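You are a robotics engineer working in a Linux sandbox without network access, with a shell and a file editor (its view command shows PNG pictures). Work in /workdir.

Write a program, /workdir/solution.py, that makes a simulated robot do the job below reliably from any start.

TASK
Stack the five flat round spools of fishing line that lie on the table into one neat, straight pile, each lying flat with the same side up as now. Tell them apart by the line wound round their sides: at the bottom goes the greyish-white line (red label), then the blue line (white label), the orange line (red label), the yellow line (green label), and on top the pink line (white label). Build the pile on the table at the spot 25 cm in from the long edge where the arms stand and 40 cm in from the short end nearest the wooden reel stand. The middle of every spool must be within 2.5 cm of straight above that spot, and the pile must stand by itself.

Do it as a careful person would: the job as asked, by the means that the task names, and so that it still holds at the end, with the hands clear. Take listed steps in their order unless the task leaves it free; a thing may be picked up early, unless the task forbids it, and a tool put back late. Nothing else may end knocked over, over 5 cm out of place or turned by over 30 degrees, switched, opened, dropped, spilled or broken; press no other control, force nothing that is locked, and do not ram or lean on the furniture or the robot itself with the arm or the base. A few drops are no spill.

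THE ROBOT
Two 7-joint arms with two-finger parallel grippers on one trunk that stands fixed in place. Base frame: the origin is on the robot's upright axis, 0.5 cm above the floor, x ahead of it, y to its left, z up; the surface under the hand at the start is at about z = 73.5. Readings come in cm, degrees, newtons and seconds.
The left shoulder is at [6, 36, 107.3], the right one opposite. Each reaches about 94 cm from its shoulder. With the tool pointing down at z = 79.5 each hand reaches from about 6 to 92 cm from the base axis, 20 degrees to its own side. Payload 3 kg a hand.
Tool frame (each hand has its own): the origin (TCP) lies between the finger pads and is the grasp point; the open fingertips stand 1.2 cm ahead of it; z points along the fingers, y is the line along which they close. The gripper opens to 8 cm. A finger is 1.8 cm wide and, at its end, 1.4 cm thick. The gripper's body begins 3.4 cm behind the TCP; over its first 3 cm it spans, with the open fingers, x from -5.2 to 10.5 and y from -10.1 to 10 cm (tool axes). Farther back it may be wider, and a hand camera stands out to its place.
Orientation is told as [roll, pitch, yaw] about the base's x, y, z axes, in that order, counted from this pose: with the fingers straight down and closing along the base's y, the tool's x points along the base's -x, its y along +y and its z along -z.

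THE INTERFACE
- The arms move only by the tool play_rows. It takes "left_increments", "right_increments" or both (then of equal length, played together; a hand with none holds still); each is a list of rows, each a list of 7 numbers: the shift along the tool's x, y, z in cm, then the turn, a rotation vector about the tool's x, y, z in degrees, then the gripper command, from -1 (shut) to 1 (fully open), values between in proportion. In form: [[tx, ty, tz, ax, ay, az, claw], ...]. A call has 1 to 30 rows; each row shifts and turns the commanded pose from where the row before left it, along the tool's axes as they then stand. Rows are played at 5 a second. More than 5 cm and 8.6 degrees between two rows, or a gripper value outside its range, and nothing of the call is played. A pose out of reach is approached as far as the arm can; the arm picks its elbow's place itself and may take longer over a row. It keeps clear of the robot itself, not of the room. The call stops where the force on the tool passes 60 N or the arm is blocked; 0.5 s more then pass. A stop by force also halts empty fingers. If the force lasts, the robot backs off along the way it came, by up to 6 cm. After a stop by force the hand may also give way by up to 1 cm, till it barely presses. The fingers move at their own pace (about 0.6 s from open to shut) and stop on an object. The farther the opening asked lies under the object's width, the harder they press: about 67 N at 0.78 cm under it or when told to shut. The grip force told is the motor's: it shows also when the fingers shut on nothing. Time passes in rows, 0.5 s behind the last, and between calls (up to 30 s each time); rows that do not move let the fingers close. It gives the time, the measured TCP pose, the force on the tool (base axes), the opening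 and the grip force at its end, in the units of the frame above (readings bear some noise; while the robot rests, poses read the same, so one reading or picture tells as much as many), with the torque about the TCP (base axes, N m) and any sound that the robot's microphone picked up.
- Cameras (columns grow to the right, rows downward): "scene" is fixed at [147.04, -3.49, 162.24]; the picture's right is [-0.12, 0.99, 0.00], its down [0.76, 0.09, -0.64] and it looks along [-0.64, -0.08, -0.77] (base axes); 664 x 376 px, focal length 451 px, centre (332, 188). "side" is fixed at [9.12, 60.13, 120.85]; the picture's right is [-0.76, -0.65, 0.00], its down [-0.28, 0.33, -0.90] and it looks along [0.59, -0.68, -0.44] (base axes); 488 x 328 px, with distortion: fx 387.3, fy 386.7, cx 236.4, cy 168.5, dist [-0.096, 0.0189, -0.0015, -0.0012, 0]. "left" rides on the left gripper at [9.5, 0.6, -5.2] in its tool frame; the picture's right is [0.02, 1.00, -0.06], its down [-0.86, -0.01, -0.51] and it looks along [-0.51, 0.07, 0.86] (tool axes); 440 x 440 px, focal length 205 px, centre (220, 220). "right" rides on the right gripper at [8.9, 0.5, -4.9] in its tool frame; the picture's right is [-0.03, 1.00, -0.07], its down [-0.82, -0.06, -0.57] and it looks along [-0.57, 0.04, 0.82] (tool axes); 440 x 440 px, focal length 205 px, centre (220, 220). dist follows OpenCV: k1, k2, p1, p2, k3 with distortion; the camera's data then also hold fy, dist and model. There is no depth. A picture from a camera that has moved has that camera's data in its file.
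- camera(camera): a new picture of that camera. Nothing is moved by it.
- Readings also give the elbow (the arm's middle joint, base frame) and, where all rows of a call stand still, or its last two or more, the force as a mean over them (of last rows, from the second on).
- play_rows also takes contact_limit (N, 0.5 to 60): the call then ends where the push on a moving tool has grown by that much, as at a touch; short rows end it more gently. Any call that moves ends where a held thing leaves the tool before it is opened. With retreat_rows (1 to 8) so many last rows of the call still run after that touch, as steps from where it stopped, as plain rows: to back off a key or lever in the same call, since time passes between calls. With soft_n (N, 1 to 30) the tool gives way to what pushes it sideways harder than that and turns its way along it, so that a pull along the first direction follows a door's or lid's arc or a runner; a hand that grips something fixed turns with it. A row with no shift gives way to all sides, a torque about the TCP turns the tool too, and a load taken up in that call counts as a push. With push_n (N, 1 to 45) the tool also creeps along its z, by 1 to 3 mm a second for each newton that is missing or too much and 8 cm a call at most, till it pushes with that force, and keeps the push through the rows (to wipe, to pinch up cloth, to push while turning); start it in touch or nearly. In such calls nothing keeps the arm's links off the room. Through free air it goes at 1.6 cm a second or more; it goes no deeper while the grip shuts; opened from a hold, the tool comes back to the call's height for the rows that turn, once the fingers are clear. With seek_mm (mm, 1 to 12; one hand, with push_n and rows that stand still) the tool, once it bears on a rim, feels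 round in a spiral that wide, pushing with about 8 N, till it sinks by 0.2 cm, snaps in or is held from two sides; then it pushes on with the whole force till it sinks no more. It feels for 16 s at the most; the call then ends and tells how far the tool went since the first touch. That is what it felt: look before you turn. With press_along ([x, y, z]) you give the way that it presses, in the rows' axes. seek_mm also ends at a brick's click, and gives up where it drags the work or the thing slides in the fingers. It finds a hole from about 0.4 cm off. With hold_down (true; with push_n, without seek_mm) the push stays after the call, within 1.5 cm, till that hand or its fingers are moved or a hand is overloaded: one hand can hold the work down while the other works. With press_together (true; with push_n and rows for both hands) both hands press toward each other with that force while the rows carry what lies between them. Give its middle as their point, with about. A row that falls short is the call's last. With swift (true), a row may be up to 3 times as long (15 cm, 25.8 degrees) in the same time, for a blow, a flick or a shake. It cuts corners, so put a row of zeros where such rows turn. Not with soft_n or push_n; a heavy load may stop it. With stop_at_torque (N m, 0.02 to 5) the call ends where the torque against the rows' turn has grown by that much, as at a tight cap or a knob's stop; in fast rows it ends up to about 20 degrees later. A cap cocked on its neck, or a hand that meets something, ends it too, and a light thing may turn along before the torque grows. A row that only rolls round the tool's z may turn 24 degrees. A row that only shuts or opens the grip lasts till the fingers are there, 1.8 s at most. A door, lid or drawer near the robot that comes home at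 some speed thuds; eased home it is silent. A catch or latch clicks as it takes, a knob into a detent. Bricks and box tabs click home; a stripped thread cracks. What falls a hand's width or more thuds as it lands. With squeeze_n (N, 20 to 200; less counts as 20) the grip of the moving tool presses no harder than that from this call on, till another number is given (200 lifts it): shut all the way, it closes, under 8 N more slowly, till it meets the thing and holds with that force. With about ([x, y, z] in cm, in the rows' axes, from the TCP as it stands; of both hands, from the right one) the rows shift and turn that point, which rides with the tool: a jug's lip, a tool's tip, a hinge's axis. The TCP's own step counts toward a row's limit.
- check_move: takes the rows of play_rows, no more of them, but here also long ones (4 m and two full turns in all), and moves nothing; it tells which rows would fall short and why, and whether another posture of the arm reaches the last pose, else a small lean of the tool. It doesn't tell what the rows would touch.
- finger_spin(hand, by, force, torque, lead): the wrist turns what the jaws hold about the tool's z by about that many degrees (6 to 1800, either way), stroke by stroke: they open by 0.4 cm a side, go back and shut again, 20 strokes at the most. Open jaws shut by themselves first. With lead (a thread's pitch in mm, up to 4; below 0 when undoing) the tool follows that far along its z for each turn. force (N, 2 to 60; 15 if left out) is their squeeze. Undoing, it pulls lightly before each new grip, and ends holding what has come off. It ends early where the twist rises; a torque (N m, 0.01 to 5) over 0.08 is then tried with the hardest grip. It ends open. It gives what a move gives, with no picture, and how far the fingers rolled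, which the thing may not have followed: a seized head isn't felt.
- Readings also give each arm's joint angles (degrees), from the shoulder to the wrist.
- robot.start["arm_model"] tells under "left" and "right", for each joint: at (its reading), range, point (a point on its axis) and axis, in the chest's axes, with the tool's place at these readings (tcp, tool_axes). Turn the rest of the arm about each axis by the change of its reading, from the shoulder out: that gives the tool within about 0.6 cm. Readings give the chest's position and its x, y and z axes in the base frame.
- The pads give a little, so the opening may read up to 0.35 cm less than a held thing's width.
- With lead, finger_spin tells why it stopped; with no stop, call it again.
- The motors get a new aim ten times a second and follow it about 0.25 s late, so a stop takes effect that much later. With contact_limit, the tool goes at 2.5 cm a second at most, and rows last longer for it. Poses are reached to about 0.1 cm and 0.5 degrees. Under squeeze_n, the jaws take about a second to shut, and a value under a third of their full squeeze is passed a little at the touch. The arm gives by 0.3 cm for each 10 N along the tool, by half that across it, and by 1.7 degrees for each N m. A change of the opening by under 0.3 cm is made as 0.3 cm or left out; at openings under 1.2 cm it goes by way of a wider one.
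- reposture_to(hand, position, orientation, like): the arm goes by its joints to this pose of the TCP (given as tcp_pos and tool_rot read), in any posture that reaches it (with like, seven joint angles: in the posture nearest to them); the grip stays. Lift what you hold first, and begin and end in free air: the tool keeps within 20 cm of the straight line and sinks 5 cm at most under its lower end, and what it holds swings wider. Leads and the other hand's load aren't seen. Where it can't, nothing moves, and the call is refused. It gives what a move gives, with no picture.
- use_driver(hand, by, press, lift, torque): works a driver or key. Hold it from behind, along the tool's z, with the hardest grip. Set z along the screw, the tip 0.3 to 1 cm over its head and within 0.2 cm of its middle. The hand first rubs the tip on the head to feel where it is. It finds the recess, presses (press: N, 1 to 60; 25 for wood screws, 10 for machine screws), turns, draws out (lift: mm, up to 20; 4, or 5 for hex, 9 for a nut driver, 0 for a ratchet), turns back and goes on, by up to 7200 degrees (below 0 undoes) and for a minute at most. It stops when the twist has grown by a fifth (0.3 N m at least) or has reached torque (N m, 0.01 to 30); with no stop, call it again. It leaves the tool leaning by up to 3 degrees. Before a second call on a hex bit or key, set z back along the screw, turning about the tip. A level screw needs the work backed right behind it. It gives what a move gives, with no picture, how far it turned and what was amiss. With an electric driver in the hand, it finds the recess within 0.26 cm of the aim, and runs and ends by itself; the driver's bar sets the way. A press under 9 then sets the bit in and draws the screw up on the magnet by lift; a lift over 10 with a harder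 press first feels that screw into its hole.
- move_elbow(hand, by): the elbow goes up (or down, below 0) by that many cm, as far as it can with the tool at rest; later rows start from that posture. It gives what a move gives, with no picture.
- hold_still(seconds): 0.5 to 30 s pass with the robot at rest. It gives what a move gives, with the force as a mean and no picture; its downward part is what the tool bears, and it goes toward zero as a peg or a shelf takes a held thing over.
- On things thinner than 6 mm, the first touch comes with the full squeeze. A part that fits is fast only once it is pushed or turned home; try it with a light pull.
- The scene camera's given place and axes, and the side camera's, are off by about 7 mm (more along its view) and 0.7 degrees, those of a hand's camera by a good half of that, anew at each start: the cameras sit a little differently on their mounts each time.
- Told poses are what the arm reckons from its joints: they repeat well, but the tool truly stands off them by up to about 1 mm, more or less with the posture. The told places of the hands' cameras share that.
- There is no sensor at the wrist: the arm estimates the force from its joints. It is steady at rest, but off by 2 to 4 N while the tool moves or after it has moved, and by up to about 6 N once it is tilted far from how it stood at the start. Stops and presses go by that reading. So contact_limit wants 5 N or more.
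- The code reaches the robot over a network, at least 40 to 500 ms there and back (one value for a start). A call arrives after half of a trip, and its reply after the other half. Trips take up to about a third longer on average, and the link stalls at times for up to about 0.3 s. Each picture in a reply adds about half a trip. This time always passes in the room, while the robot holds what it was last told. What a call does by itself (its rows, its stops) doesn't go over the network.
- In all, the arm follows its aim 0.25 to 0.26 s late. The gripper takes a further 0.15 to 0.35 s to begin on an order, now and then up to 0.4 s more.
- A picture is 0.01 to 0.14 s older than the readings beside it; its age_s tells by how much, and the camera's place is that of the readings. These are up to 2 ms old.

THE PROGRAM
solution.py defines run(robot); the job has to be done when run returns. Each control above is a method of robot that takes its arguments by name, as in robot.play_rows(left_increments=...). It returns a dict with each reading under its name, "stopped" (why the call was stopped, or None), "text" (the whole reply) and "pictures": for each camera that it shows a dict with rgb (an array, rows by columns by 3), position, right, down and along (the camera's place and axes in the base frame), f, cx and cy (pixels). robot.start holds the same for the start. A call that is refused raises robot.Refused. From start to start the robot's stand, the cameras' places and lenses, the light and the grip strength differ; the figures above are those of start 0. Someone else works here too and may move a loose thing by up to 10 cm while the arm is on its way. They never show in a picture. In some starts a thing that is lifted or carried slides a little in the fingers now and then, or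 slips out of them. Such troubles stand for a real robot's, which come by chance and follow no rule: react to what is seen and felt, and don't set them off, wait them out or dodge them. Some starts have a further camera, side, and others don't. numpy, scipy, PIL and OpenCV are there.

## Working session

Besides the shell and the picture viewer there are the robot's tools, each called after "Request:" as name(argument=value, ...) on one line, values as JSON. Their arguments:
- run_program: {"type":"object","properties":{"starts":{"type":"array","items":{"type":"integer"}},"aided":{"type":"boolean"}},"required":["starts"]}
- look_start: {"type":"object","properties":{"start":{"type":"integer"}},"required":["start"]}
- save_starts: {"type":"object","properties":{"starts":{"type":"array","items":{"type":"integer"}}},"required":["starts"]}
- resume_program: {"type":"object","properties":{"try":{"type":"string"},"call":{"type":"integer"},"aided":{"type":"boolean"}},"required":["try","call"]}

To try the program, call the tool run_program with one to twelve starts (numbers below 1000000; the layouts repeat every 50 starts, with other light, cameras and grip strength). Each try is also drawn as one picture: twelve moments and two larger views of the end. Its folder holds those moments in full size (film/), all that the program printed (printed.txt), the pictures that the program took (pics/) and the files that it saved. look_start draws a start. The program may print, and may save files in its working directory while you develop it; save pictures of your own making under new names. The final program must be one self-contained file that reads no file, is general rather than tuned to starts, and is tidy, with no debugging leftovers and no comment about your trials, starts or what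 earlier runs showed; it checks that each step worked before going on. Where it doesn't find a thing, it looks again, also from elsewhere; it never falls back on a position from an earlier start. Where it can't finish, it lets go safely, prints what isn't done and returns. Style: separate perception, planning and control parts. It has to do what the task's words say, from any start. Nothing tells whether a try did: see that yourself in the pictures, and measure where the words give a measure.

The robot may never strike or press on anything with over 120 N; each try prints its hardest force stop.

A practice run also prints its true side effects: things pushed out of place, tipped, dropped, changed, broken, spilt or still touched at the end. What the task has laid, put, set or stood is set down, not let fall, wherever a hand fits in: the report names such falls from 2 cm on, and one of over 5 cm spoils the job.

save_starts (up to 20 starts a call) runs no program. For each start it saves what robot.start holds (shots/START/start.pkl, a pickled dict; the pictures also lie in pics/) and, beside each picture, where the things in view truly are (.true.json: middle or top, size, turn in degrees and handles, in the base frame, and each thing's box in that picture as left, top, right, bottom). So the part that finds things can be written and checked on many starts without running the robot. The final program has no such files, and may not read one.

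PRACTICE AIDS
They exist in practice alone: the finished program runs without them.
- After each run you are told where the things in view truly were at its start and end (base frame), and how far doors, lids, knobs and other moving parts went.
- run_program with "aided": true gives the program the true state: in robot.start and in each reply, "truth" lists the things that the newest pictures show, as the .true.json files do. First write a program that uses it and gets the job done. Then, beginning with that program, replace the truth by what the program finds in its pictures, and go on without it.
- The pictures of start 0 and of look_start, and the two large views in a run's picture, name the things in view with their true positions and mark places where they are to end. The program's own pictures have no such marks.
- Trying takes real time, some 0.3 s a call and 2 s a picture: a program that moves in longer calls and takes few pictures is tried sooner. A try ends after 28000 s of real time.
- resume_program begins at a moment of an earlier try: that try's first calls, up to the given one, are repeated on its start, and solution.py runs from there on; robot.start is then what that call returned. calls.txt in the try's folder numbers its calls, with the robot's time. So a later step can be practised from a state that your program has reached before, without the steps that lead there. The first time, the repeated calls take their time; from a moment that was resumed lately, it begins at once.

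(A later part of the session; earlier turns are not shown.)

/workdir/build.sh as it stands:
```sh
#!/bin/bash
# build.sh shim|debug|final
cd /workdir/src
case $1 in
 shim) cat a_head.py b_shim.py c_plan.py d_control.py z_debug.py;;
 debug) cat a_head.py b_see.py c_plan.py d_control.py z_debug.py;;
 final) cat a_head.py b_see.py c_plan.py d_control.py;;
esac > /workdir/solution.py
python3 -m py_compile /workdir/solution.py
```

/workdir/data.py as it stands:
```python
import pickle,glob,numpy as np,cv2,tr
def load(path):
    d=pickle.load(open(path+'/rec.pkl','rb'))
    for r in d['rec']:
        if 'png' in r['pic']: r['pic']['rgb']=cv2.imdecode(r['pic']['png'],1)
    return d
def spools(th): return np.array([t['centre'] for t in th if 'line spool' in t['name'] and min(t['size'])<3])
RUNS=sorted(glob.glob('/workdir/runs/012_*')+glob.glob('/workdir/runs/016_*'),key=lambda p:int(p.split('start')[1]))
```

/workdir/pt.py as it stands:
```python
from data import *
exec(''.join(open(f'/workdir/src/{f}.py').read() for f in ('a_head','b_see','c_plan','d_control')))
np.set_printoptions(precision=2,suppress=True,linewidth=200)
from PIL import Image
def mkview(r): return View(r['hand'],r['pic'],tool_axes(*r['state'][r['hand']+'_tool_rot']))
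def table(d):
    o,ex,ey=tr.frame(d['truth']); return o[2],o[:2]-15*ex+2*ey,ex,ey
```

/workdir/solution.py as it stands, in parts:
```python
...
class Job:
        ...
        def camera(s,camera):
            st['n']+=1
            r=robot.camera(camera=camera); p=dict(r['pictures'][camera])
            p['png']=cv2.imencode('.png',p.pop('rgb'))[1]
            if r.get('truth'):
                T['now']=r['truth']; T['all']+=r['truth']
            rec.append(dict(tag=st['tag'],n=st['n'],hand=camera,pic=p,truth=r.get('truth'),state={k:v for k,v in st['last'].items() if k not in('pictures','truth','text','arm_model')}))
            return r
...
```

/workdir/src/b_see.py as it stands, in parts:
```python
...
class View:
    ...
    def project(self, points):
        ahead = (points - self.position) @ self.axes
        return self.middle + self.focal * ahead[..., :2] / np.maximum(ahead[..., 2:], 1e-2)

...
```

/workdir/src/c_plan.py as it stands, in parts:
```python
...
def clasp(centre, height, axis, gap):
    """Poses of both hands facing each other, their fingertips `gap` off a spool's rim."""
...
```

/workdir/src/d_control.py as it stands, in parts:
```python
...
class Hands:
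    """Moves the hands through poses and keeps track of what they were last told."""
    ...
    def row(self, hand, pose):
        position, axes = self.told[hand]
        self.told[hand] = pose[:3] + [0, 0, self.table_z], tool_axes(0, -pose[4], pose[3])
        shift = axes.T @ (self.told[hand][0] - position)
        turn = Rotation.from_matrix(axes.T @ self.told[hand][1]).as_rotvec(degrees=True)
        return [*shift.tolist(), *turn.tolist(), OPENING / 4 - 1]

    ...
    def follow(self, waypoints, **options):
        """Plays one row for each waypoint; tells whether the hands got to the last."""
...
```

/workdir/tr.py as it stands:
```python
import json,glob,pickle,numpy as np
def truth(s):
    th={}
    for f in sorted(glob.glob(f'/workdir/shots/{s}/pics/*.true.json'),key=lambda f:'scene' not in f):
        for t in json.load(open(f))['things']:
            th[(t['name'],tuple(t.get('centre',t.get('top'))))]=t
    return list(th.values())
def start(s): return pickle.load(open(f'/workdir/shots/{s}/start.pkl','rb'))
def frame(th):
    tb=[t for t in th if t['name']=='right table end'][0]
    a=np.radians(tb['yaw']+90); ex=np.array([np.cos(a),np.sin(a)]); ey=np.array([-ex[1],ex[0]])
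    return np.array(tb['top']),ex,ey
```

```bash
cd /workdir && ./build.sh debug && cat > ev.py <<'EOF'
from data import *
import sys,re
np.set_printoptions(precision=1,suppress=True)
for p in sorted(glob.glob(f'/workdir/runs/{sys.argv[1]}*')):
    L=open(p+'/log.txt').read()
    seq=''.join({'survey':'V','feel_heights':'h','slide':'s','carry':'C'}.get(m[0],'')+(m[1] if m[0] in('slide','carry') else '')+('!' if m[2] else '') for m in re.findall(r'^> (\w+) ?(\d?)|(SETBACK)',L,re.M))
    print(p.split('/')[-1],seq,re.findall(r'settle_heights -> \(np.float64\(([\d.]{0,5}).*?\(([\d.]{0,4})',L),[x[:70] for x in re.findall(r'STOP stopped in row \d+[^:]*: (.*)',L) if 'changed by as much' not in x],re.findall(r'.*(?:sound|heard).*',L)[:3])
EOF
(MOVE=1 nohup python3 simplan.py $(seq 60 179) > /tmp/sp3.txt 2>&1 &) ; python3 ev.py 020
```

```text
020_start53 Vhs0C0s1C1s2C2C3s4C4 [('74.17', '2.40')] [] []
020_start59 Vhs0C0C1s2C2s3C3s4C4 [('73.78', '2.38')] [] []
020_start60 Vhs0C0s1C1s2C2s3C3s4C4!C4 [('74.8', '2.40')] ['the arm was blocked (arm near the other arm); the commanded pose is no'] []
020_start62 Vhs0C0s1C1s2C2C3!s3C3s4C4 [('74.07', '2.39')] [] []
020_start76 Vhs0C0s1C1s2C2s3C3s4C4 [('74.03', '2.39')] [] []
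020_start77 Vhs0C0s1C1s2C2s3C3Vs4s4C4 [('74.61', '2.39')] [] []
```

Request:
run_program(starts=[74,126,127,63,66,96,58,71])

```text
start 74: the program ran to its end; ended at 667 s after 258 calls; force stops 0; side effects: none; picture: runs/021_start74/film.png
truly, at the start (base frame, cm): mono line spool middle [56.7, 10.6, 74.9], turned -82.0 degrees; right table end top [76.9, -7.7, 73.7], turned -89.0 degrees; mono line spool middle [56.7, 24.1, 74.9], turned -100.0 degrees; mono line spool middle [67.4, 13.9, 74.9], turned -80.0 degrees; braid line spool middle [52.5, -23.5, 74.9], turned -70.0 degrees; mono line spool middle [68.3, -24.6, 74.9], turned -71.0 degrees; lid middle [44.5, -37.2, 88.2], turned 37.0 degrees; tackle box latch middle [75.3, -27.8, 76.7], turned to -0.0 degrees (shut 0.0, open 80.0); penetrating oil can middle [44.5, -37.2, 81.4], turned 37.0 degrees; small sinker middle [78.2, -20.2, 74.7], turned 7.0 degrees; tackle box lid middle [83.8, -27.5, 77.8], turned to -0.0 degrees (shut 0.0, open 115.0); small sinker middle [81.6, -20.1, 74.7], turned 2.0 degrees; fishing float middle [79.5, -37.0, 75.6], turned -89.0 degrees; tackle box middle [83.9, -27.7, 75.6], turned -89.0 degrees; fishing float middle [83.9, -34.7, 75.6], turned -89.0 degrees; small sinker middle [85.2, -20.1, 74.7], turned 8.0 degrees
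truly, at the end (base frame, cm): mono line spool middle [62.3, -5.1, 74.9], turned -114.0 degrees; right table end top [76.9, -7.7, 73.7], turned -89.0 degrees; mono line spool middle [62.2, -5.2, 77.3], turned -112.0 degrees; mono line spool middle [62.5, -5.1, 79.7], turned -94.0 degrees; braid line spool middle [62.4, -5.1, 82.1], turned -61.0 degrees; mono line spool middle [62.4, -5.1, 84.5], turned -81.0 degrees; lid middle [44.5, -37.2, 88.2], turned 37.0 degrees; penetrating oil can middle [44.5, -37.2, 81.4], turned 37.0 degrees; lid middle [86.0, 21.4, 94.7], turned 85.0 degrees; tackle box latch middle [75.3, -27.8, 76.7], turned to -0.0 degrees (shut 0.0, open 80.0); water bottle middle [86.0, 21.4, 84.3], turned 85.0 degrees; small sinker middle [78.2, -20.2, 74.7], turned 7.0 degrees
truly, parts that move: tackle box latch turns from 0 (shut) to 80 (open) degrees: -0 at the start, -0 to -0 on the way, -0 at the end; tackle box lid turns from 0 (shut) to 115 (open) degrees: -0 at the start, -0 to -0 on the way, -0 at the end; spool axle turns from 0 (shut) to 360 (open) degrees: 0 at the start, 0 to 0 on the way, 0 at the end; line guide slides from -50 (shut) to 36 (open) mm: 0 at the start, 0 to 0 on the way, 0 at the end; counter wheel turns from 0 (shut) to 360 (open) degrees: -0 at the start, -0 to -0 on the way, -0 at the end; motor shaft turns from 0 (shut) to 360 (open) degrees: -0 at the start, -0 to -0 on the way, -0 at the end; shoe lock screw turns from 0 (shut) to 180 (open) degrees: 0 at the start, 0 to 0 on the way, 0 at the end; counter shoe slides from 0 (shut) to 40 (open) mm: 0 at the start, 0 to 0 on the way, 0 at the end
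Looking again: there is no room to take the greyish-white spool
Looking again: there is no room to take the greyish-white spool
Looking again: a hand was held up on its way
All five spools are stacked on the spot.

start 126: the program ran to its end; ended at 504 s after 211 calls; force stops 0; side effects: none; picture: runs/021_start126/film.png
truly, at the start (base frame, cm): mono line spool middle [59.6, 21.6, 75.2], turned -98.0 degrees; right table end top [80.7, 4.2, 74.0], turned -85.0 degrees; mono line spool middle [57.1, 32.7, 75.2], turned -68.0 degrees; mono line spool middle [72.2, 25.0, 75.2], turned -90.0 degrees; braid line spool middle [57.9, -13.0, 75.2], turned -66.0 degrees; mono line spool middle [71.4, -13.5, 75.2], turned -68.0 degrees; lid middle [53.3, -30.1, 95.0], turned -170.0 degrees; water bottle middle [53.3, -30.1, 84.6], turned -170.0 degrees; tackle box latch middle [80.0, -16.0, 77.0], turned to -0.0 degrees (shut 0.0, open 80.0); small sinker middle [82.2, -7.9, 75.1], turned 14.0 degrees; fishing float middle [85.0, -25.1, 75.9], turned -84.0 degrees; tackle box lid middle [88.7, -14.9, 78.2], turned to -0.0 degrees (shut 0.0, open 115.0); small sinker middle [85.7, -7.5, 75.1], turned 8.0 degrees; big sinker middle [80.9, 4.8, 74.9], turned -88.0 degrees; tackle box middle [88.8, -15.1, 75.9], turned -84.0 degrees; fishing float middle [89.4, -22.4, 75.9], turned -84.0 degrees
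truly, at the end (base frame, cm): mono line spool middle [65.7, 5.5, 75.2], turned -89.0 degrees; right table end top [80.7, 4.2, 74.0], turned -85.0 degrees; mono line spool middle [65.6, 5.5, 77.6], turned -68.0 degrees; mono line spool middle [65.7, 5.7, 80.0], turned -72.0 degrees; braid line spool middle [65.7, 5.5, 82.4], turned -67.0 degrees; mono line spool middle [65.6, 5.6, 84.8], turned -63.0 degrees; lid middle [53.3, -30.1, 95.0], turned -170.0 degrees; water bottle middle [53.3, -30.1, 84.6], turned -170.0 degrees; lid middle [89.8, 36.7, 88.3], turned -95.0 degrees; tackle box latch middle [80.0, -16.0, 77.0], turned to -0.0 degrees (shut 0.0, open 80.0)
truly, parts that move: tackle box latch turns from 0 (shut) to 80 (open) degrees: -0 at the start, -0 to -0 on the way, -0 at the end; tackle box lid turns from 0 (shut) to 115 (open) degrees: -0 at the start, -0 to -0 on the way, -0 at the end; line guide slides from -50 (shut) to 36 (open) mm: 0 at the start, 0 to 0 on the way, 0 at the end; counter wheel turns from 0 (shut) to 360 (open) degrees: -0 at the start, -0 to -0 on the way, -0 at the end; spool axle turns from 0 (shut) to 360 (open) degrees: 0 at the start, 0 to 0 on the way, 0 at the end; motor shaft turns from 0 (shut) to 360 (open) degrees: -0 at the start, -0 to -0 on the way, -0 at the end; shoe lock screw turns from 0 (shut) to 180 (open) degrees: 0 at the start, 0 to 0 on the way, 0 at the end; counter shoe slides from 0 (shut) to 40 (open) mm: 0 at the start, 0 to 0 on the way, 0 at the end
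Looking again: a hand was held up on its way
All five spools are stacked on the spot.

start 127: the program ran to its end; ended at 567 s after 231 calls; force stops 0; side effects: none; picture: runs/021_start127/film.png
truly, at the start (base frame, cm): mono line spool middle [64.9, 2.8, 75.7], turned -99.0 degrees; right table end top [81.8, -17.7, 74.5], turned -97.0 degrees; mono line spool middle [65.5, 16.1, 75.7], turned -101.0 degrees; mono line spool middle [76.8, 5.8, 75.7], turned -102.0 degrees; braid line spool middle [56.9, -29.7, 75.7], turned -115.0 degrees; mono line spool middle [70.0, -33.3, 75.7], turned -77.0 degrees; lid middle [64.1, -47.7, 88.9], turned 90.0 degrees; lid middle [58.7, 40.2, 95.5], turned -140.0 degrees; water bottle middle [58.7, 40.2, 85.2], turned -140.0 degrees; penetrating oil can middle [64.1, -47.7, 82.1], turned 90.0 degrees; tackle box latch middle [77.8, -37.0, 77.7], turned to -0.0 degrees (shut 0.0, open 80.0); small sinker middle [81.8, -29.3, 75.6], turned 0.0 degrees; tackle box lid middle [86.8, -37.8, 78.9], turned to -0.0 degrees (shut 0.0, open 115.0); take-up spool middle [81.5, 40.0, 82.9], turned -27.0 degrees; small sinker middle [85.5, -29.7, 75.6], turned -5.0 degrees; big sinker middle [82.3, -17.1, 75.4], turned -99.0 degrees
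truly, at the end (base frame, cm): mono line spool middle [67.6, -13.3, 75.7], turned -110.0 degrees; right table end top [81.8, -17.7, 74.5], turned -97.0 degrees; mono line spool middle [67.5, -13.2, 78.1], turned -109.0 degrees; mono line spool middle [67.8, -13.2, 80.5], turned -132.0 degrees; braid line spool middle [67.6, -13.3, 82.9], turned -138.0 degrees; mono line spool middle [67.7, -13.3, 85.3], turned -100.0 degrees; lid middle [64.1, -47.7, 88.9], turned 90.0 degrees; penetrating oil can middle [64.1, -47.7, 82.1], turned 90.0 degrees; lid middle [58.7, 40.2, 95.5], turned -140.0 degrees; tackle box latch middle [77.8, -37.0, 77.7], turned to -0.0 degrees (shut 0.0, open 80.0); small sinker middle [81.8, -29.3, 75.6], turned 0.0 degrees; tackle box lid middle [86.8, -37.8, 78.9], turned to -0.0 degrees (shut 0.0, open 115.0)
truly, parts that move: tackle box latch turns from 0 (shut) to 80 (open) degrees: -0 at the start, -0 to -0 on the way, -0 at the end; tackle box lid turns from 0 (shut) to 115 (open) degrees: -0 at the start, -0 to -0 on the way, -0 at the end; line guide slides from -50 (shut) to 36 (open) mm: 0 at the start, 0 to 0 on the way, 0 at the end; spool axle turns from 0 (shut) to 360 (open) degrees: 0 at the start, 0 to 0 on the way, 0 at the end; motor shaft turns from 0 (shut) to 360 (open) degrees: -0 at the start, -0 to -0 on the way, -0 at the end; shoe lock screw turns from 0 (shut) to 180 (open) degrees: 0 at the start, 0 to 0 on the way, 0 at the end; counter wheel turns from 0 (shut) to 360 (open) degrees: -0 at the start, -0 to -0 on the way, -0 at the end; counter shoe slides from 0 (shut) to 40 (open) mm: 0 at the start, 0 to 0 on the way, 0 at the end
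Looking again: the fingers did not meet the surface
Looking again: the arms cannot carry the pink spool that way
All five spools are stacked on the spot.

start 63: the program ran to its end; ended at 410 s after 174 calls; force stops 0; side effects: none; picture: runs/021_start63/film.png
truly, at the start (base frame, cm): mono line spool middle [63.7, 5.8, 75.6], turned -90.0 degrees; right table end top [81.3, -14.0, 74.4], turned -96.0 degrees; mono line spool middle [63.6, 19.4, 75.6], turned -105.0 degrees; mono line spool middle [74.4, 9.4, 75.6], turned -92.0 degrees; braid line spool middle [54.8, -28.4, 75.6], turned -106.0 degrees; mono line spool middle [68.8, -28.2, 75.6], turned -79.0 degrees; lid middle [53.8, 33.6, 95.4], turned -154.0 degrees; water bottle middle [53.8, 33.6, 85.0], turned -154.0 degrees; tackle box latch middle [77.7, -35.2, 77.3], turned to -0.0 degrees (shut 0.0, open 80.0); small sinker middle [81.2, -27.9, 75.4], turned 3.0 degrees; small sinker middle [84.7, -28.1, 75.4], turned -3.0 degrees; fishing float middle [81.1, -44.8, 76.3], turned -94.0 degrees; tackle box lid middle [86.3, -35.6, 78.4], turned to -0.0 degrees (shut 0.0, open 115.0); tackle box middle [86.3, -35.8, 76.2], turned -94.0 degrees; big sinker middle [81.8, -13.4, 75.2], turned -96.0 degrees; fishing float middle [85.7, -42.8, 76.3], turned -94.0 degrees
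truly, at the end (base frame, cm): mono line spool middle [66.8, -9.6, 75.6], turned -96.0 degrees; right table end top [81.3, -14.0, 74.4], turned -96.0 degrees; mono line spool middle [67.0, -9.6, 78.0], turned -116.0 degrees; mono line spool middle [66.9, -9.8, 80.4], turned -94.0 degrees; braid line spool middle [67.1, -9.7, 82.8], turned -116.0 degrees; mono line spool middle [67.0, -9.8, 85.2], turned -105.0 degrees; lid middle [53.8, 33.6, 95.4], turned -154.0 degrees; water bottle middle [53.8, 33.6, 85.0], turned -154.0 degrees; tackle box latch middle [77.7, -35.2, 77.3], turned to -0.0 degrees (shut 0.0, open 80.0); lid middle [87.7, 30.4, 89.5], turned -116.0 degrees; small sinker middle [81.2, -27.9, 75.4], turned 3.0 degrees
truly, parts that move: tackle box latch turns from 0 (shut) to 80 (open) degrees: -0 at the start, -0 to -0 on the way, -0 at the end; tackle box lid turns from 0 (shut) to 115 (open) degrees: -0 at the start, -0 to -0 on the way, -0 at the end; motor shaft turns from 0 (shut) to 360 (open) degrees: -0 at the start, -0 to -0 on the way, -0 at the end; line guide slides from -50 (shut) to 36 (open) mm: 0 at the start, 0 to 0 on the way, 0 at the end; spool axle turns from 0 (shut) to 360 (open) degrees: 0 at the start, 0 to 0 on the way, 0 at the end; counter wheel turns from 0 (shut) to 360 (open) degrees: -0 at the start, -0 to -0 on the way, -0 at the end; counter shoe slides from 0 (shut) to 40 (open) mm: 0 at the start, 0 to 0 on the way, 0 at the end; shoe lock screw turns from 0 (shut) to 180 (open) degrees: 0 at the start, 0 to 0 on the way, 0 at the end
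All five spools are stacked on the spot.

start 66: the program ran to its end; ended at 439 s after 173 calls; force stops 0; side effects: none; picture: runs/021_start66/film.png
truly, at the start (base frame, cm): mono line spool middle [56.0, 17.0, 75.7], turned -82.0 degrees; right table end top [75.6, 0.1, 74.5], turned -90.0 degrees; mono line spool middle [55.7, 31.9, 75.7], turned -75.0 degrees; mono line spool middle [67.0, 22.3, 75.7], turned -79.0 degrees; braid line spool middle [51.0, -16.4, 75.7], turned -99.0 degrees; mono line spool middle [66.3, -16.0, 75.7], turned -92.0 degrees; lid middle [42.0, 49.1, 89.3], turned -119.0 degrees; tackle box latch middle [73.2, -17.2, 77.6], turned to -0.0 degrees (shut 0.0, open 80.0); lid middle [79.7, 25.9, 95.5], turned -80.0 degrees; penetrating oil can middle [42.0, 49.1, 82.3], turned -119.0 degrees; small sinker middle [78.7, -10.3, 75.5], turned -10.0 degrees; big sinker middle [75.9, 0.8, 75.4], turned -93.0 degrees; fishing float middle [74.5, -27.8, 76.4], turned -106.0 degrees; tackle box lid middle [82.0, -19.6, 78.8], turned to -0.0 degrees (shut 0.0, open 115.0); big sinker middle [74.9, 4.6, 75.4], turned -87.0 degrees; small sinker middle [82.2, -11.3, 75.5], turned -16.0 degrees
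truly, at the end (base frame, cm): mono line spool middle [61.0, 2.6, 75.7], turned -80.0 degrees; right table end top [75.6, 0.1, 74.5], turned -90.0 degrees; mono line spool middle [61.2, 2.7, 78.1], turned -57.0 degrees; mono line spool middle [61.0, 2.8, 80.5], turned -61.0 degrees; braid line spool middle [61.0, 2.7, 82.9], turned -110.0 degrees; mono line spool middle [61.0, 2.8, 85.3], turned -82.0 degrees; lid middle [79.7, 25.9, 95.5], turned -80.0 degrees; lid middle [42.0, 49.1, 89.3], turned -119.0 degrees; water bottle middle [79.7, 25.9, 85.1], turned -80.0 degrees; tackle box latch middle [73.2, -17.2, 77.6], turned to -0.0 degrees (shut 0.0, open 80.0); penetrating oil can middle [42.0, 49.1, 82.3], turned -119.0 degrees; fishing float middle [74.5, -27.8, 76.4], turned -106.0 degrees
truly, parts that move: tackle box latch turns from 0 (shut) to 80 (open) degrees: -0 at the start, -0 to -0 on the way, -0 at the end; tackle box lid turns from 0 (shut) to 115 (open) degrees: -0 at the start, -0 to -0 on the way, -0 at the end; line guide slides from -50 (shut) to 36 (open) mm: 0 at the start, 0 to 0 on the way, 0 at the end; spool axle turns from 0 (shut) to 360 (open) degrees: 0 at the start, 0 to 0 on the way, 0 at the end; counter wheel turns from 0 (shut) to 360 (open) degrees: -0 at the start, -0 to -0 on the way, -0 at the end; motor shaft turns from 0 (shut) to 360 (open) degrees: -0 at the start, -0 to -0 on the way, -0 at the end; shoe lock screw turns from 0 (shut) to 180 (open) degrees: 0 at the start, 0 to 0 on the way, 0 at the end; counter shoe slides from 0 (shut) to 40 (open) mm: 0 at the start, 0 to 0 on the way, 0 at the end
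All five spools are stacked on the spot.

start 96: the program ran to its end; ended at 393 s after 175 calls; force stops 0; side effects: none; picture: runs/021_start96/film.png
truly, at the start (base frame, cm): mono line spool middle [63.8, 17.0, 75.7], turned -90.0 degrees; right table end top [83.6, -2.0, 74.5], turned -90.0 degrees; mono line spool middle [64.3, 28.1, 75.7], turned -83.0 degrees; mono line spool middle [76.7, 19.7, 75.7], turned -87.0 degrees; braid line spool middle [59.9, -19.5, 75.7], turned -100.0 degrees; mono line spool middle [72.6, -17.7, 75.7], turned -88.0 degrees; lid middle [48.4, 40.5, 90.4], turned -93.0 degrees; penetrating oil can middle [48.4, 40.5, 82.9], turned -93.0 degrees; take-up spool middle [75.9, 55.2, 82.9], turned -20.0 degrees; tackle box latch middle [83.4, -23.0, 77.5], turned to -0.0 degrees (shut 0.0, open 80.0); motor shaft middle [77.5, 59.6, 82.9], turned to -0.0 degrees (shut 0.0, open 360.0); lid middle [94.4, 30.4, 95.5], turned 24.0 degrees; small sinker middle [86.5, -15.2, 75.5], turned 7.0 degrees; fishing float middle [87.6, -32.5, 76.4], turned -89.0 degrees; line guide middle [84.7, 58.6, 84.6], slid to 0.0 (shut -5.0, open 3.6)
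truly, at the end (base frame, cm): mono line spool middle [68.9, 0.5, 75.7], turned -99.0 degrees; right table end top [83.6, -2.0, 74.5], turned -90.0 degrees; mono line spool middle [68.9, 0.5, 78.1], turned -60.0 degrees; mono line spool middle [68.9, 0.5, 80.5], turned -65.0 degrees; braid line spool middle [68.9, 0.6, 82.9], turned -109.0 degrees; mono line spool middle [68.9, 0.4, 85.3], turned -109.0 degrees; lid middle [48.4, 40.5, 90.4], turned -93.0 degrees; lid middle [94.4, 30.4, 95.5], turned 24.0 degrees; penetrating oil can middle [48.4, 40.5, 82.9], turned -93.0 degrees; tackle box latch middle [83.4, -23.0, 77.5], turned to -0.0 degrees (shut 0.0, open 80.0)
truly, parts that move: tackle box latch turns from 0 (shut) to 80 (open) degrees: -0 at the start, -0 to -0 on the way, -0 at the end; motor shaft turns from 0 (shut) to 360 (open) degrees: -0 at the start, -0 to -0 on the way, -0 at the end; line guide slides from -50 (shut) to 36 (open) mm: 0 at the start, 0 to 0 on the way, 0 at the end; tackle box lid turns from 0 (shut) to 115 (open) degrees: -0 at the start, -0 to -0 on the way, -0 at the end; spool axle turns from 0 (shut) to 360 (open) degrees: 0 at the start, 0 to 0 on the way, 0 at the end; shoe lock screw turns from 0 (shut) to 180 (open) degrees: 0 at the start, 0 to 0 on the way, 0 at the end; counter wheel turns from 0 (shut) to 360 (open) degrees: -0 at the start, -0 to -0 on the way, -0 at the end
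All five spools are stacked on the spot.

start 58: the program ran to its end; ended at 448 s after 173 calls; force stops 1, the hardest at 60 N; side effects: none; picture: runs/021_start58/film.png
truly, at the start (base frame, cm): mono line spool middle [57.3, 18.7, 75.2], turned -91.0 degrees; right table end top [79.8, 3.4, 74.0], turned -83.0 degrees; mono line spool middle [56.7, 32.8, 75.2], turned -86.0 degrees; mono line spool middle [68.1, 23.8, 75.2], turned -83.0 degrees; braid line spool middle [58.7, -15.7, 75.2], turned -103.0 degrees; mono line spool middle [72.6, -13.7, 75.2], turned -80.0 degrees; lid middle [67.5, 44.3, 88.9], turned -78.0 degrees; penetrating oil can middle [67.5, 44.3, 81.9], turned -78.0 degrees; take-up spool middle [65.9, 59.4, 82.4], turned -13.0 degrees; tackle box latch middle [81.8, -16.0, 77.0], turned to -0.0 degrees (shut 0.0, open 80.0); big sinker middle [78.6, 7.9, 74.9], turned -80.0 degrees; line guide middle [74.3, 63.8, 84.2], slid to 0.0 (shut -5.0, open 3.6); small sinker middle [84.0, -7.8, 75.0], turned 13.0 degrees; big sinker middle [80.1, 4.1, 74.9], turned -86.0 degrees; fishing float middle [86.9, -24.9, 75.9], turned -83.0 degrees; tackle box lid middle [90.4, -14.8, 78.2], turned to -0.0 degrees (shut 0.0, open 115.0)
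truly, at the end (base frame, cm): mono line spool middle [64.9, 3.9, 75.2], turned -90.0 degrees; right table end top [79.8, 3.4, 74.0], turned -83.0 degrees; mono line spool middle [64.1, 4.0, 77.6], turned -94.0 degrees; mono line spool middle [63.7, 4.0, 80.0], turned -94.0 degrees; braid line spool middle [63.7, 3.8, 82.4], turned -112.0 degrees; mono line spool middle [64.8, 4.0, 84.8], turned -95.0 degrees; lid middle [67.5, 44.3, 88.9], turned -78.0 degrees; penetrating oil can middle [67.5, 44.3, 81.9], turned -78.0 degrees; tackle box latch middle [81.8, -16.0, 77.0], turned to -0.0 degrees (shut 0.0, open 80.0)
truly, parts that move: tackle box latch turns from 0 (shut) to 80 (open) degrees: -0 at the start, -0 to -0 on the way, -0 at the end; line guide slides from -50 (shut) to 36 (open) mm: 0 at the start, 0 to 0 on the way, 0 at the end; tackle box lid turns from 0 (shut) to 115 (open) degrees: -0 at the start, -0 to -0 on the way, -0 at the end; counter wheel turns from 0 (shut) to 360 (open) degrees: -0 at the start, -0 to -0 on the way, -0 at the end; spool axle turns from 0 (shut) to 360 (open) degrees: 0 at the start, 0 to 0 on the way, 0 at the end; reset button slides from 0 (shut) to 3 (open) mm: -0 at the start, -0 to -0 on the way, -0 at the end; motor shaft turns from 0 (shut) to 360 (open) degrees: -0 at the start, -0 to -0 on the way, -0 at the end; black reel bail turns from 0 (shut) to 150 (open) degrees: 0 at the start, 0 to 0 on the way, 0 at the end
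All five spools are stacked on the spot.

start 71: the program ran to its end; ended at 425 s after 172 calls; force stops 0; side effects: none; picture: runs/021_start71/film.png
truly, at the start (base frame, cm): mono line spool middle [57.6, 9.2, 76.0], turned -98.0 degrees; right table end top [76.6, -11.1, 74.8], turned -93.0 degrees; mono line spool middle [59.9, 20.7, 76.0], turned -104.0 degrees; mono line spool middle [68.5, 11.4, 76.0], turned -94.0 degrees; braid line spool middle [52.6, -25.8, 76.0], turned -89.0 degrees; mono line spool middle [66.3, -26.2, 76.0], turned -75.0 degrees; lid middle [79.7, 23.3, 95.8], turned -98.0 degrees; water bottle middle [79.7, 23.3, 85.5], turned -98.0 degrees; tackle box latch middle [73.8, -29.7, 77.9], turned to -0.0 degrees (shut 0.0, open 80.0); take-up spool middle [72.8, 46.5, 83.2], turned -24.0 degrees; lead line middle [76.1, 45.1, 84.3]; fishing float middle [75.1, -39.9, 76.7], turned -106.0 degrees; tackle box lid middle [82.3, -32.0, 79.0], turned to -0.0 degrees (shut 0.0, open 115.0); small sinker middle [79.0, -23.1, 75.9], turned -11.0 degrees; fishing float middle [80.1, -39.0, 76.7], turned -106.0 degrees; tackle box middle [82.3, -32.1, 76.7], turned -106.0 degrees
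truly, at the end (base frame, cm): mono line spool middle [62.0, -7.6, 76.0], turned -119.0 degrees; right table end top [76.6, -11.1, 74.8], turned -93.0 degrees; mono line spool middle [62.0, -7.7, 78.4], turned -111.0 degrees; mono line spool middle [62.1, -7.7, 80.8], turned -113.0 degrees; braid line spool middle [62.1, -7.7, 83.2], turned -100.0 degrees; mono line spool middle [62.1, -7.7, 85.6], turned -82.0 degrees; lid middle [79.7, 23.3, 95.8], turned -98.0 degrees; tackle box latch middle [73.8, -29.7, 77.9], turned to -0.0 degrees (shut 0.0, open 80.0); water bottle middle [79.7, 23.3, 85.5], turned -98.0 degrees
truly, parts that move: tackle box latch turns from 0 (shut) to 80 (open) degrees: -0 at the start, -0 to -0 on the way, -0 at the end; tackle box lid turns from 0 (shut) to 115 (open) degrees: -0 at the start, -0 to -0 on the way, -0 at the end; line guide slides from -50 (shut) to 36 (open) mm: 0 at the start, 0 to 0 on the way, 0 at the end; spool axle turns from 0 (shut) to 360 (open) degrees: 0 at the start, 0 to 0 on the way, 0 at the end; counter wheel turns from 0 (shut) to 360 (open) degrees: -0 at the start, -0 to -0 on the way, -0 at the end; motor shaft turns from 0 (shut) to 360 (open) degrees: -0 at the start, -0 to -0 on the way, -0 at the end; shoe lock screw turns from 0 (shut) to 180 (open) degrees: 0 at the start, 0 to 0 on the way, 0 at the end; counter shoe slides from 0 (shut) to 40 (open) mm: 0 at the start, 0 to 0 on the way, 0 at the end
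All five spools are stacked on the spot.
```

```bash
cd /workdir; python3 ev.py 021; grep -E "^> carry|STOP|update" runs/021_start58/log.txt | cut -c1-250; n=$(grep -n "60" runs/021_start58/log.txt | grep STOP | grep -v "changed by" | head -1 | cut -d: -f1); sed -n "$((n-12)),$((n+3))p" runs/021_start58/log.txt | cut -c1-420
```

```text
021_start126 Vhs0C0s1C1s2C2s3C3s4C4!s4C4 [('74.06', '2.40')] ['the arm was blocked (hand on something outside); the commanded pose is'] []
021_start127 Vhs0C0s1C1s2C2s3!!s3C3s4C4!Vs4C4 [('74.50', '2.40')] [] []
021_start58 Vhs0C0s1C1s2C2C3s4C4 [('74.03', '2.39')] ['the force on the tool passed its limit at 60 N (the readings are from '] []
021_start63 Vhs0C0s1C1s2C2C3s4C4 [('74.38', '2.40')] [] []
021_start66 Vhs0C0s1C1s2C2C3s4C4 [('74.53', '2.37')] [] []
021_start71 Vhs0C0s1C1s2C2C3s4C4 [('74.92', '2.39')] [] []
021_start74 Vhs2s1s4VC0s1C1s2C2!s2C2s3C3s4C4 [('73.71', '2.40')] ['the arm was blocked (hand on something outside); the commanded pose is'] []
021_start96 Vhs0C0s1C1s2C2C3s4C4 [('74.52', '2.37')] [] []
   update -> (True, [[57.2, 18.6], [56.6, 32.8], [68.0, 23.6], [58.6, -15.8], [72.6, -13.8]], array([0, 0, 0, 0, 0]), 'pic', 12) cpu 1.5
      #25 t50 l [68.03, 23.79, 77.63] [0.0, 0.2, 0.1] F[-1.9, -1.0, 2.0] 6.0 STOP stopped in row 23 (left hand): the force on the tool changed by as much as was asked; the commanded pose now lies on the row's line, as far along as the tool got
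      #30 t73 l [79.48, 23.57, 75.24] [0.0, -0.2, 0.1] F[-0.9, -2.4, 1.5] 6.0 STOP stopped in row 14 (left hand): the force on the tool changed by as much as was asked; the commanded pose now lies on the row's line, as far along as the tool got
   update -> (True, [[57.2, 18.6], [56.6, 32.7], [68.0, 23.6], [58.6, -15.8], [72.5, -13.8]], array([0, 0, 0, 0, 0]), 'pic', 15) cpu 0.3
      #40 t104 l [56.93, 17.16, 77.63] [0.0, 0.2, -0.2] F[-1.3, -0.4, 2.8] 6.0 STOP stopped in row 10 (left hand): the force on the tool changed by as much as was asked; the commanded pose now lies on the row's line, as far along as the tool got
   update -> (True, [[55.4, 8.4], [56.6, 32.7], [68.0, 23.6], [58.6, -15.8], [72.5, -13.8]], array([0, 0, 0, 0, 0]), 'pic', 18) cpu 0.2
> carry 0 Carry(pick_axis=np.int64(10), place_axis=np.int64(10), height=np.float64(1.8))
      #60 t151 l [63.95, 9.11, 76.04] [0.1, -17.7, -80.0] F[-1.9, 0.7, 0.5] r [65.74, -0.98, 76.06] [-0.2, -17.6, 99.8] F[0.5, -0.5, -0.7] 6.0 STOP stopped in row 11 (left hand): the force on the tool changed by as much as was asked; the commanded po
   update -> (True, [[64.8, 4.0], [56.6, 32.8], [68.0, 23.7], [58.6, -15.8], [72.6, -13.8]], array([0, 0, 0, 0, 0]), 'pic', 22) cpu 0.2
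      #71 t182 l [56.29, 31.31, 77.62] [0.0, -0.2, 30.0] F[-0.5, -2.1, 1.3] 6.0 STOP stopped in row 12 (left hand): the force on the tool changed by as much as was asked; the commanded pose now lies on the row's line, as far along as the tool got
   update -> (True, [[64.8, 4.0], [54.6, 21.0], [68.0, 23.7], [58.6, -15.8], [72.6, -13.8]], array([0, 0, 0, 0, 0]), 'pic', 25) cpu 0.2
> carry 1 Carry(pick_axis=np.int64(0), place_axis=np.int64(0), height=np.float64(4.19))
      #89 t230 l [64.95, 9.35, 78.57] [0.1, -17.8, -89.9] F[-0.4, 1.2, 0.3] r [64.93, -1.05, 78.64] [0.3, -17.9, 90.4] F[-0.1, -0.8, -1.4] 6.0 STOP stopped in row 10 (right hand): the force on the tool changed by as much as was asked; the commanded p
   update -> (True, [[64.8, 4.0], [64.7, 4.1], [68.0, 23.7], [58.6, -15.8], [72.5, -13.7]], array([0, 1, 0, 0, 0]), 'pic', 29) cpu 0.2
      #100 t260 l [66.71, 23.3, 77.63] [0.0, 0.1, -0.2] F[0.7, -1.0, 2.4] 6.0 STOP stopped in row 10 (left hand): the force on the tool changed by as much as was asked; the commanded pose now lies on the row's line, as far along as the tool got
   update -> (True, [[64.8, 4.0], [64.7, 4.0], [54.7, 21.6], [58.6, -15.8], [72.5, -13.8]], array([0, 1, 0, 0, 0]), 'pic', 32) cpu 0.2
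> carry 2 Carry(pick_axis=np.int64(0), place_axis=np.int64(0), height=np.float64(6.580000000000001))
      #119 t310 l [64.91, 9.35, 80.98] [0.2, -17.6, -89.5] F[-1.6, 0.0, 0.7] r [64.82, -0.94, 81.2] [-0.1, -17.8, 89.9] F[-0.8, -1.3, -1.7] 6.0 STOP stopped in row 10 (left hand): the force on the tool changed by as much as was asked; the commanded p
   update -> (True, [[64.8, 4.0], [64.7, 4.0], [64.8, 4.2], [58.6, -15.8], [72.5, -13.8]], array([0, 1, 2, 0, 0]), 'pic', 36) cpu 0.2
> carry 3 Carry(pick_axis=np.int64(10), place_axis=np.int64(10), height=np.float64(8.970000000000002))
      #137 t355 l [64.07, 9.18, 83.28] [0.3, -17.7, -79.7] F[-0.7, 1.3, 0.9] r [65.79, -0.94, 83.24] [0.0, -17.7, 99.8] F[1.1, -2.4, 0.4] 6.0 STOP stopped in row 11 (right hand): the force on the tool changed by as much as was asked; the commanded po
   update -> (True, [[64.8, 4.0], [64.7, 4.0], [64.8, 4.2], [64.9, 4.0], [72.5, -13.7]], array([0, 1, 2, 3, 0]), 'pic', 40) cpu 0.2
      #148 t386 r [71.84, -15.13, 77.79] [0.0, -14.9, -0.1] F[0.6, 0.8, 0.6] 6.0 STOP stopped in row 13 (right hand): the force on the tool changed by as much as was asked; the commanded pose now lies on the row's line, as far along as the tool got
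   update -> (True, [[64.8, 4.0], [64.7, 4.0], [64.8, 4.2], [64.9, 4.0], [66.5, -24.0]], array([0, 1, 2, 3, 0]), 'pic', 43) cpu 0.2
> carry 4 Carry(pick_axis=np.int64(20), place_axis=np.int64(10), height=np.float64(11.360000000000003))
      #168 t439 l [63.92, 9.03, 85.42] [-0.3, -16.9, -79.7] F[-1.5, -0.4, -0.4] r [65.64, -1.05, 85.74] [0.1, -17.5, 99.9] F[0.7, 0.6, -0.4] 6.0 STOP stopped in row 8 (right hand): the force on the tool passed its limit at 60 N (the readings are from
   update -> (True, [[64.8, 4.0], [64.7, 4.0], [64.8, 4.2], [64.9, 4.0], [64.7, 3.8]], array([0, 1, 2, 3, 4]), 'pic', 47) cpu 0.2
      #155 t404 l [64.05, -17.85, 103.85] [0.2, -17.9, -70.0] F[-0.3, -1.6, -1.6] r [68.58, -30.04, 104.2] [0.1, -18.0, 110.2] F[0.5, 1.9, -1.7]  
      #156 t412 l [64.05, -17.98, 87.08] [0.2, -17.9, -70.0] F[-1.1, -1.4, 0.5] r [68.66, -30.09, 87.43] [0.2, -18.0, 110.2] F[-0.8, 2.3, -1.5] 12.0 
   close_look -> (np.float64(0.10000000000015774), array([ 66.5, -23.9]), 'pic', 45) cpu 0.0
      check every row is in reach
      #160 t418 l [64.04, -17.87, 78.28] [0.2, -17.9, -70.0] F[-0.5, 0.0, 0.9] r [68.72, -30.02, 78.61] [0.1, -18.0, 110.2] F[-1.0, 2.1, -0.5] 12.0 
      #161 t422 l [64.07, -17.87, 75.82] [0.2, -17.9, -70.0] F[-1.6, -0.2, 1.0] r [68.7, -30.05, 76.17] [0.1, -18.0, 110.2] F[0.1, 2.2, -1.1] 12.0 
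      #162 t424 l [64.68, -19.25, 75.82] [0.2, -17.7, -69.8] F[-2.1, 4.8, 0.9] r [68.24, -28.77, 76.19] [0.0, -17.8, 110.0] F[-0.9, -5.0, -2.2]  
      #163 t425 l [64.77, -19.32, 75.8] [0.2, -17.6, -69.8] F[-4.2, 9.5, 3.3] r [68.28, -28.81, 76.25] [-0.1, -17.6, 109.8] F[2.0, -8.0, -2.4]  
      #164 t426 l [64.8, -19.36, 75.8] [0.2, -17.5, -69.9] F[-7.1, 13.4, 4.8] r [68.25, -28.85, 76.25] [-0.1, -17.4, 109.7] F[4.2, -10.3, -2.7]  
      #165 t430 l [64.76, -19.38, 86.85] [0.1, -17.2, -69.9] F[-5.8, 10.8, -3.9] r [68.22, -28.85, 87.59] [0.0, -17.4, 109.7] F[5.1, -11.9, -1.2]  
      #166 t435 l [63.8, 8.83, 87.21] [0.1, -17.3, -79.8] F[-1.7, 11.3, 0.0] r [65.62, -1.11, 87.36] [0.1, -17.6, 99.8] F[1.6, -11.3, -0.1]  
      #167 t437 l [63.92, 8.88, 86.08] [0.0, -17.3, -79.8] F[-2.3, 12.3, 0.4] r [65.68, -1.04, 86.36] [0.1, -17.7, 99.8] F[1.0, -11.2, 0.9]  
      #168 t439 l [63.92, 9.03, 85.42] [-0.3, -16.9, -79.7] F[-1.5, -0.4, -0.4] r [65.64, -1.05, 85.74] [0.1, -17.5, 99.9] F[0.7, 0.6, -0.4] 6.0 STOP stopped in row 8 (right hand): the force on the tool passed its limit at 60 N (the readings are from after the stop); the commanded pose is now the measured one
      #169 t442 l [63.51, 11.09, 85.44] [0.3, -17.2, -79.9] F[-2.3, -2.7, 0.6] r [66.01, -3.2, 85.71] [0.1, -17.6, 99.8] F[1.3, 2.0, -1.3]  
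> review
      #170 t444 l [63.4, 11.25, 104.08] [0.2, -17.2, -79.8] F[-0.9, -0.2, -0.4] r [66.05, -3.17, 103.96] [0.1, -17.5, 99.8] F[-0.7, 0.3, -2.3]  
```

```bash
cd /workdir && python3 t_scene.py '021*' '020_start77'
```

```text
126 z -0.66 goal [0.09 0.67] ang -0.2 [119.  34.   7.] spools [0.   0.14 0.2  0.1  0.1 ] 8s
127 z 0.31 goal [0.32 0.69] ang 0.2 [132.  33.   6.] spools [0.1  0.14 0.   0.1  0.1 ] 8s
58 z 0.36 goal [0.12 0.47] ang -0.2 [100.  33.  11.] spools [0.14 0.1  0.22 0.14 0.1 ] 6s
63 z -0.02 goal [0.21 0.81] ang -0.6 [122.  33.   8.] spools [0.1 0.1 0.  0.2 0.1] 4s
66 z 0.19 goal [0.24 0.57] ang 0.3 [116.  34.  11.] spools [0.   0.14 0.   0.   0.1 ] 7s
71 z -0.17 goal [0.16 0.61] ang -0.2 [121.  35.  11.] spools [0.   0.14 0.1  0.   0.1 ] 6s
74 z -0.19 goal [0.39 0.78] ang -0.1 [114.  34.   7.] spools [0.1  0.14 0.22 0.14 0.1 ] 4s
96 z -0.27 goal [0.15 0.49] ang 0.7 [118.  34.   9.] spools [0.2  0.14 0.14 0.14 0.1 ] 5s
77 z -0.59 goal [0.33 0.71] ang 0.3 [127.  32.   5.] spools [0.1  0.14 0.   0.1  0.1 ] 4s
```

View /tmp/a.png

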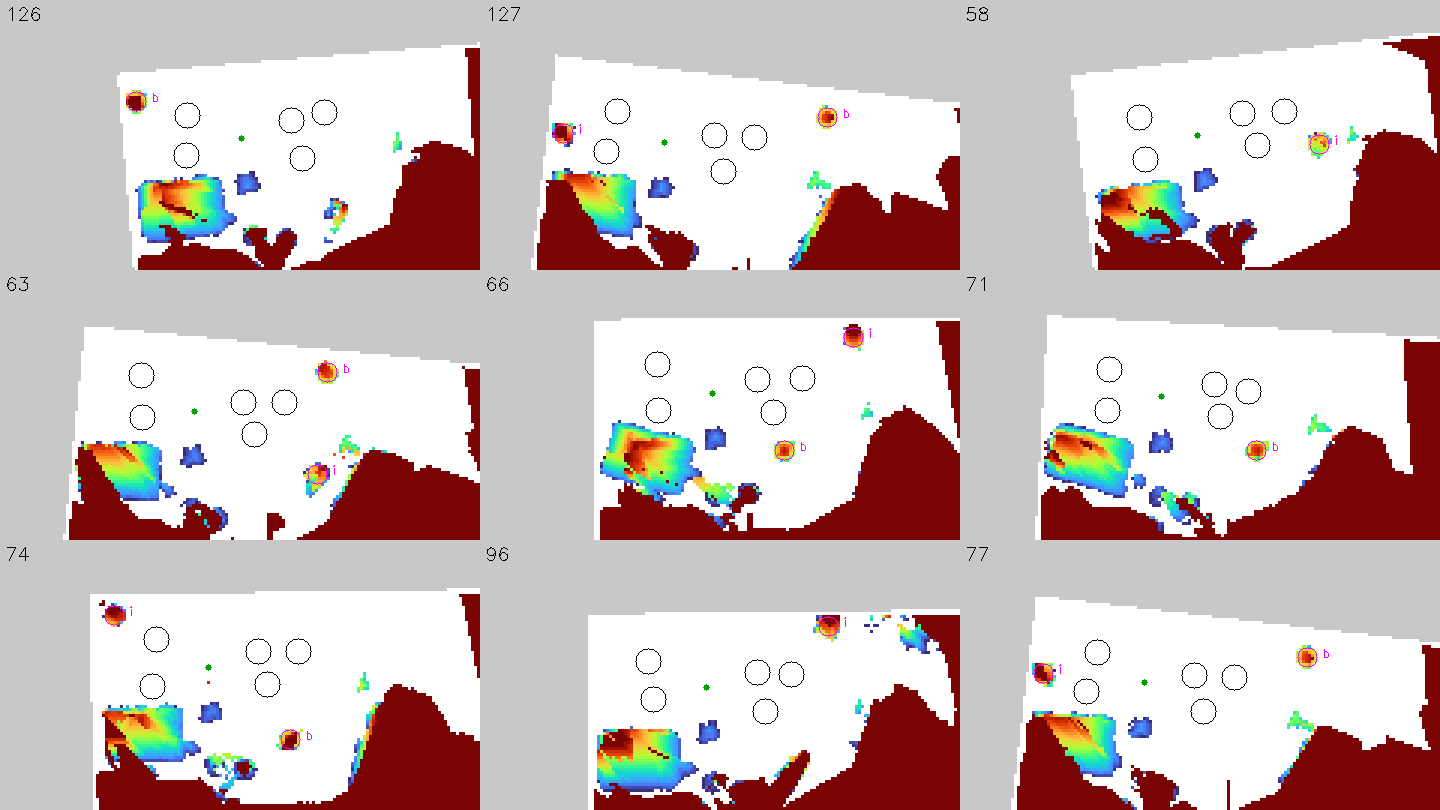

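```bash
cd /workdir && for s in 126 74; do grep -B6 -A10 "something outside" runs/021_start$s/log.txt | grep -E "^> c|close_look|outside|update" | cut -c1-230; done; grep -B5 -A8 "did not meet" runs/021_start127/log.txt | grep -E "^> s|close_look|update" | cut -c1-200;  grep -B6 "cannot carry" runs/021_start127/log.txt | cut -c1-260; sed -n 165,169p runs/021_start58/calls.txt | cut -c1-150; ls runs/021_start58/film runs/021_start58/pics | tail -8
```

```text
   close_look -> (np.float64(0.1999999999999602), array([49.8, -1.3]), 'pic', 48) cpu 0.0
      #176 t422 l [48.04, 3.58, 76.18] [-0.1, -18.0, -69.4] F[-0.6, 3.1, -0.4] r [51.47, -6.37, 76.3] [0.1, -18.1, 109.9] F[-1.3, 0.4, 1.1]  STOP stopped in row 8 (left hand): the arm was blocked (hand on something outside); the c
   update -> (True, [[65.8, 5.6], [65.6, 5.6], [65.8, 5.8], [65.8, 5.6], [49.8, -1.4]], array([0, 1, 2, 3, 0]), 'pic', 50) cpu 0.2
   close_look -> (np.float64(0.0999999999998451), array([61.1, 22.2]), 'pic', 54) cpu 0.0
      #162 t407 l [59.25, 26.97, 75.8] [-0.2, -18.0, -70.2] F[0.5, 2.5, -1.1] r [62.74, 17.33, 75.84] [0.0, -17.7, 109.5] F[2.6, 0.8, -0.5]  STOP stopped in row 1 (left hand): the arm was blocked (hand on something outside); the c
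   update -> (True, [[62.4, -5.1], [62.2, -5.2], [61.1, 22.2], [52.6, -23.6], [62.4, -24.8]], array([0, 1, 0, 0, 0]), 'pic', 56) cpu 0.2
   close_look -> (np.float64(2.2106901818267552e-13), array([ 56.9, -29.6]), 'pic', 37) cpu 0.0
   update -> (True, [[67.6, -13.2], [67.6, -13.2], [67.8, -13.1], [65.3, -24.5], [69.9, -33.2]], array([0, 1, 2, 0, 0]), 'pic', 39) cpu 0.2
> slide 3 Slide(hand='right', yaw=np.int64(30), lean=15, offset=array([-1.3 ,  0.75]), to=array([ 52.31, -17.  ]))
   transfer -> Carry(pick_axis=np.int64(20), place_axis=np.int64(-10), height=np.float64(11.400000000000023)) cpu 1.3
> carry 4 Carry(pick_axis=np.int64(20), place_axis=np.int64(-10), height=np.float64(11.400000000000023))
      #178 t463 l [48.31, -15.97, 104.66] [-0.2, -18.2, -69.7] F[0.1, 0.0, -1.4] r [52.41, -28.05, 104.41] [-0.3, -18.0, 110.2] F[1.2, 1.6, 0.7]  
      #179 t470 l [48.21, -16.05, 88.09] [-0.2, -18.2, -69.7] F[-1.3, 0.2, 0.1] r [52.47, -28.08, 87.86] [-0.3, -18.0, 110.2] F[-0.4, 2.1, 2.2] 12.0 
   close_look -> (np.float64(2.2106901818267552e-13), array([ 50.4, -22. ]), 'pic', 51) cpu 0.0
      check left hand would fall short: row 1 (row 1: the arm would meet the other arm; short by 1.1 cm and 0.0 degrees; another posture of the arm reaches the last pose)
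  SETBACK in carry the arms cannot carry the pink spool that way
165 429.8 s play_rows
166 435.4 s play_rows
167 436.8 s play_rows
168 439.3 s play_rows
169 441.5 s play_rows
194_left.json
194_left.png
195_right.json
195_right.png
211_left.json
211_left.png
212_right.json
212_right.png
```

```bash
cd /workdir && python3 - <<'EOF'
from pt import *
d=load('runs/021_start58'); tiles=[]
for i in (41,42,45,46):
    r=d['rec'][i]; v=mkview(r); u,w=v.project(np.array([64.8,4,80.])).astype(int)
    tiles.append(cv2.resize(r['pic']['rgb'][w-55:w+55,u-55:u+55],None,fx=3,fy=3,interpolation=cv2.INTER_CUBIC))
Image.fromarray(np.hstack(tiles)).save('/tmp/a.png')
EOF
```

```text
(no output)
```

View /tmp/a.png

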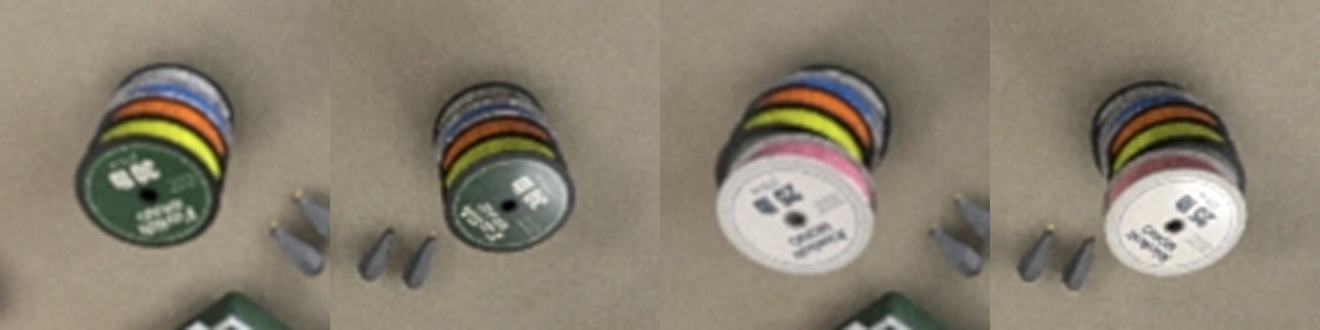

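```bash
cd /workdir && cp solution.py sol_021.py && cat > exp_set.py <<'EOF'

def run(robot):
    np.set_printoptions(precision=2,suppress=True,linewidth=200)
    h=Hands(robot); h.table_z=74.03
    goal=np.array([64.83,3.97]); h.gap=-0.9; down=4*2.39+2.1
    for hand,p in clasp(goal,down+0.7,10,h.gap).items(): h.row(hand,p)
    def show():
        s=h.state; print(s['left_tcp_pos'],s['right_tcp_pos'],s['left_force'],s['right_force'],(s['stopped'] or '')[:90])
    def tru():
        r=robot.camera(camera='scene'); print([(t['centre'],t['tilt']) for t in r['truth'] if 'line spool' in t['name'] and min(t['size'])<3])
    tru()
    for dz in np.arange(0.6,-0.45,-0.1):
        ok=h.follow([clasp(goal,down+dz,10,h.gap)]); show()
        if not ok: break
    tru()
EOF
cat src/a_head.py src/b_see.py src/c_plan.py src/d_control.py exp_set.py > solution.py; grep __init__ runs/021_start58/log.txt | cut -c1-80
```

```text
   __init__ -> ('goal', array([64.73,  4.04]), 'z', np.float64(74.36), {'left': 
```

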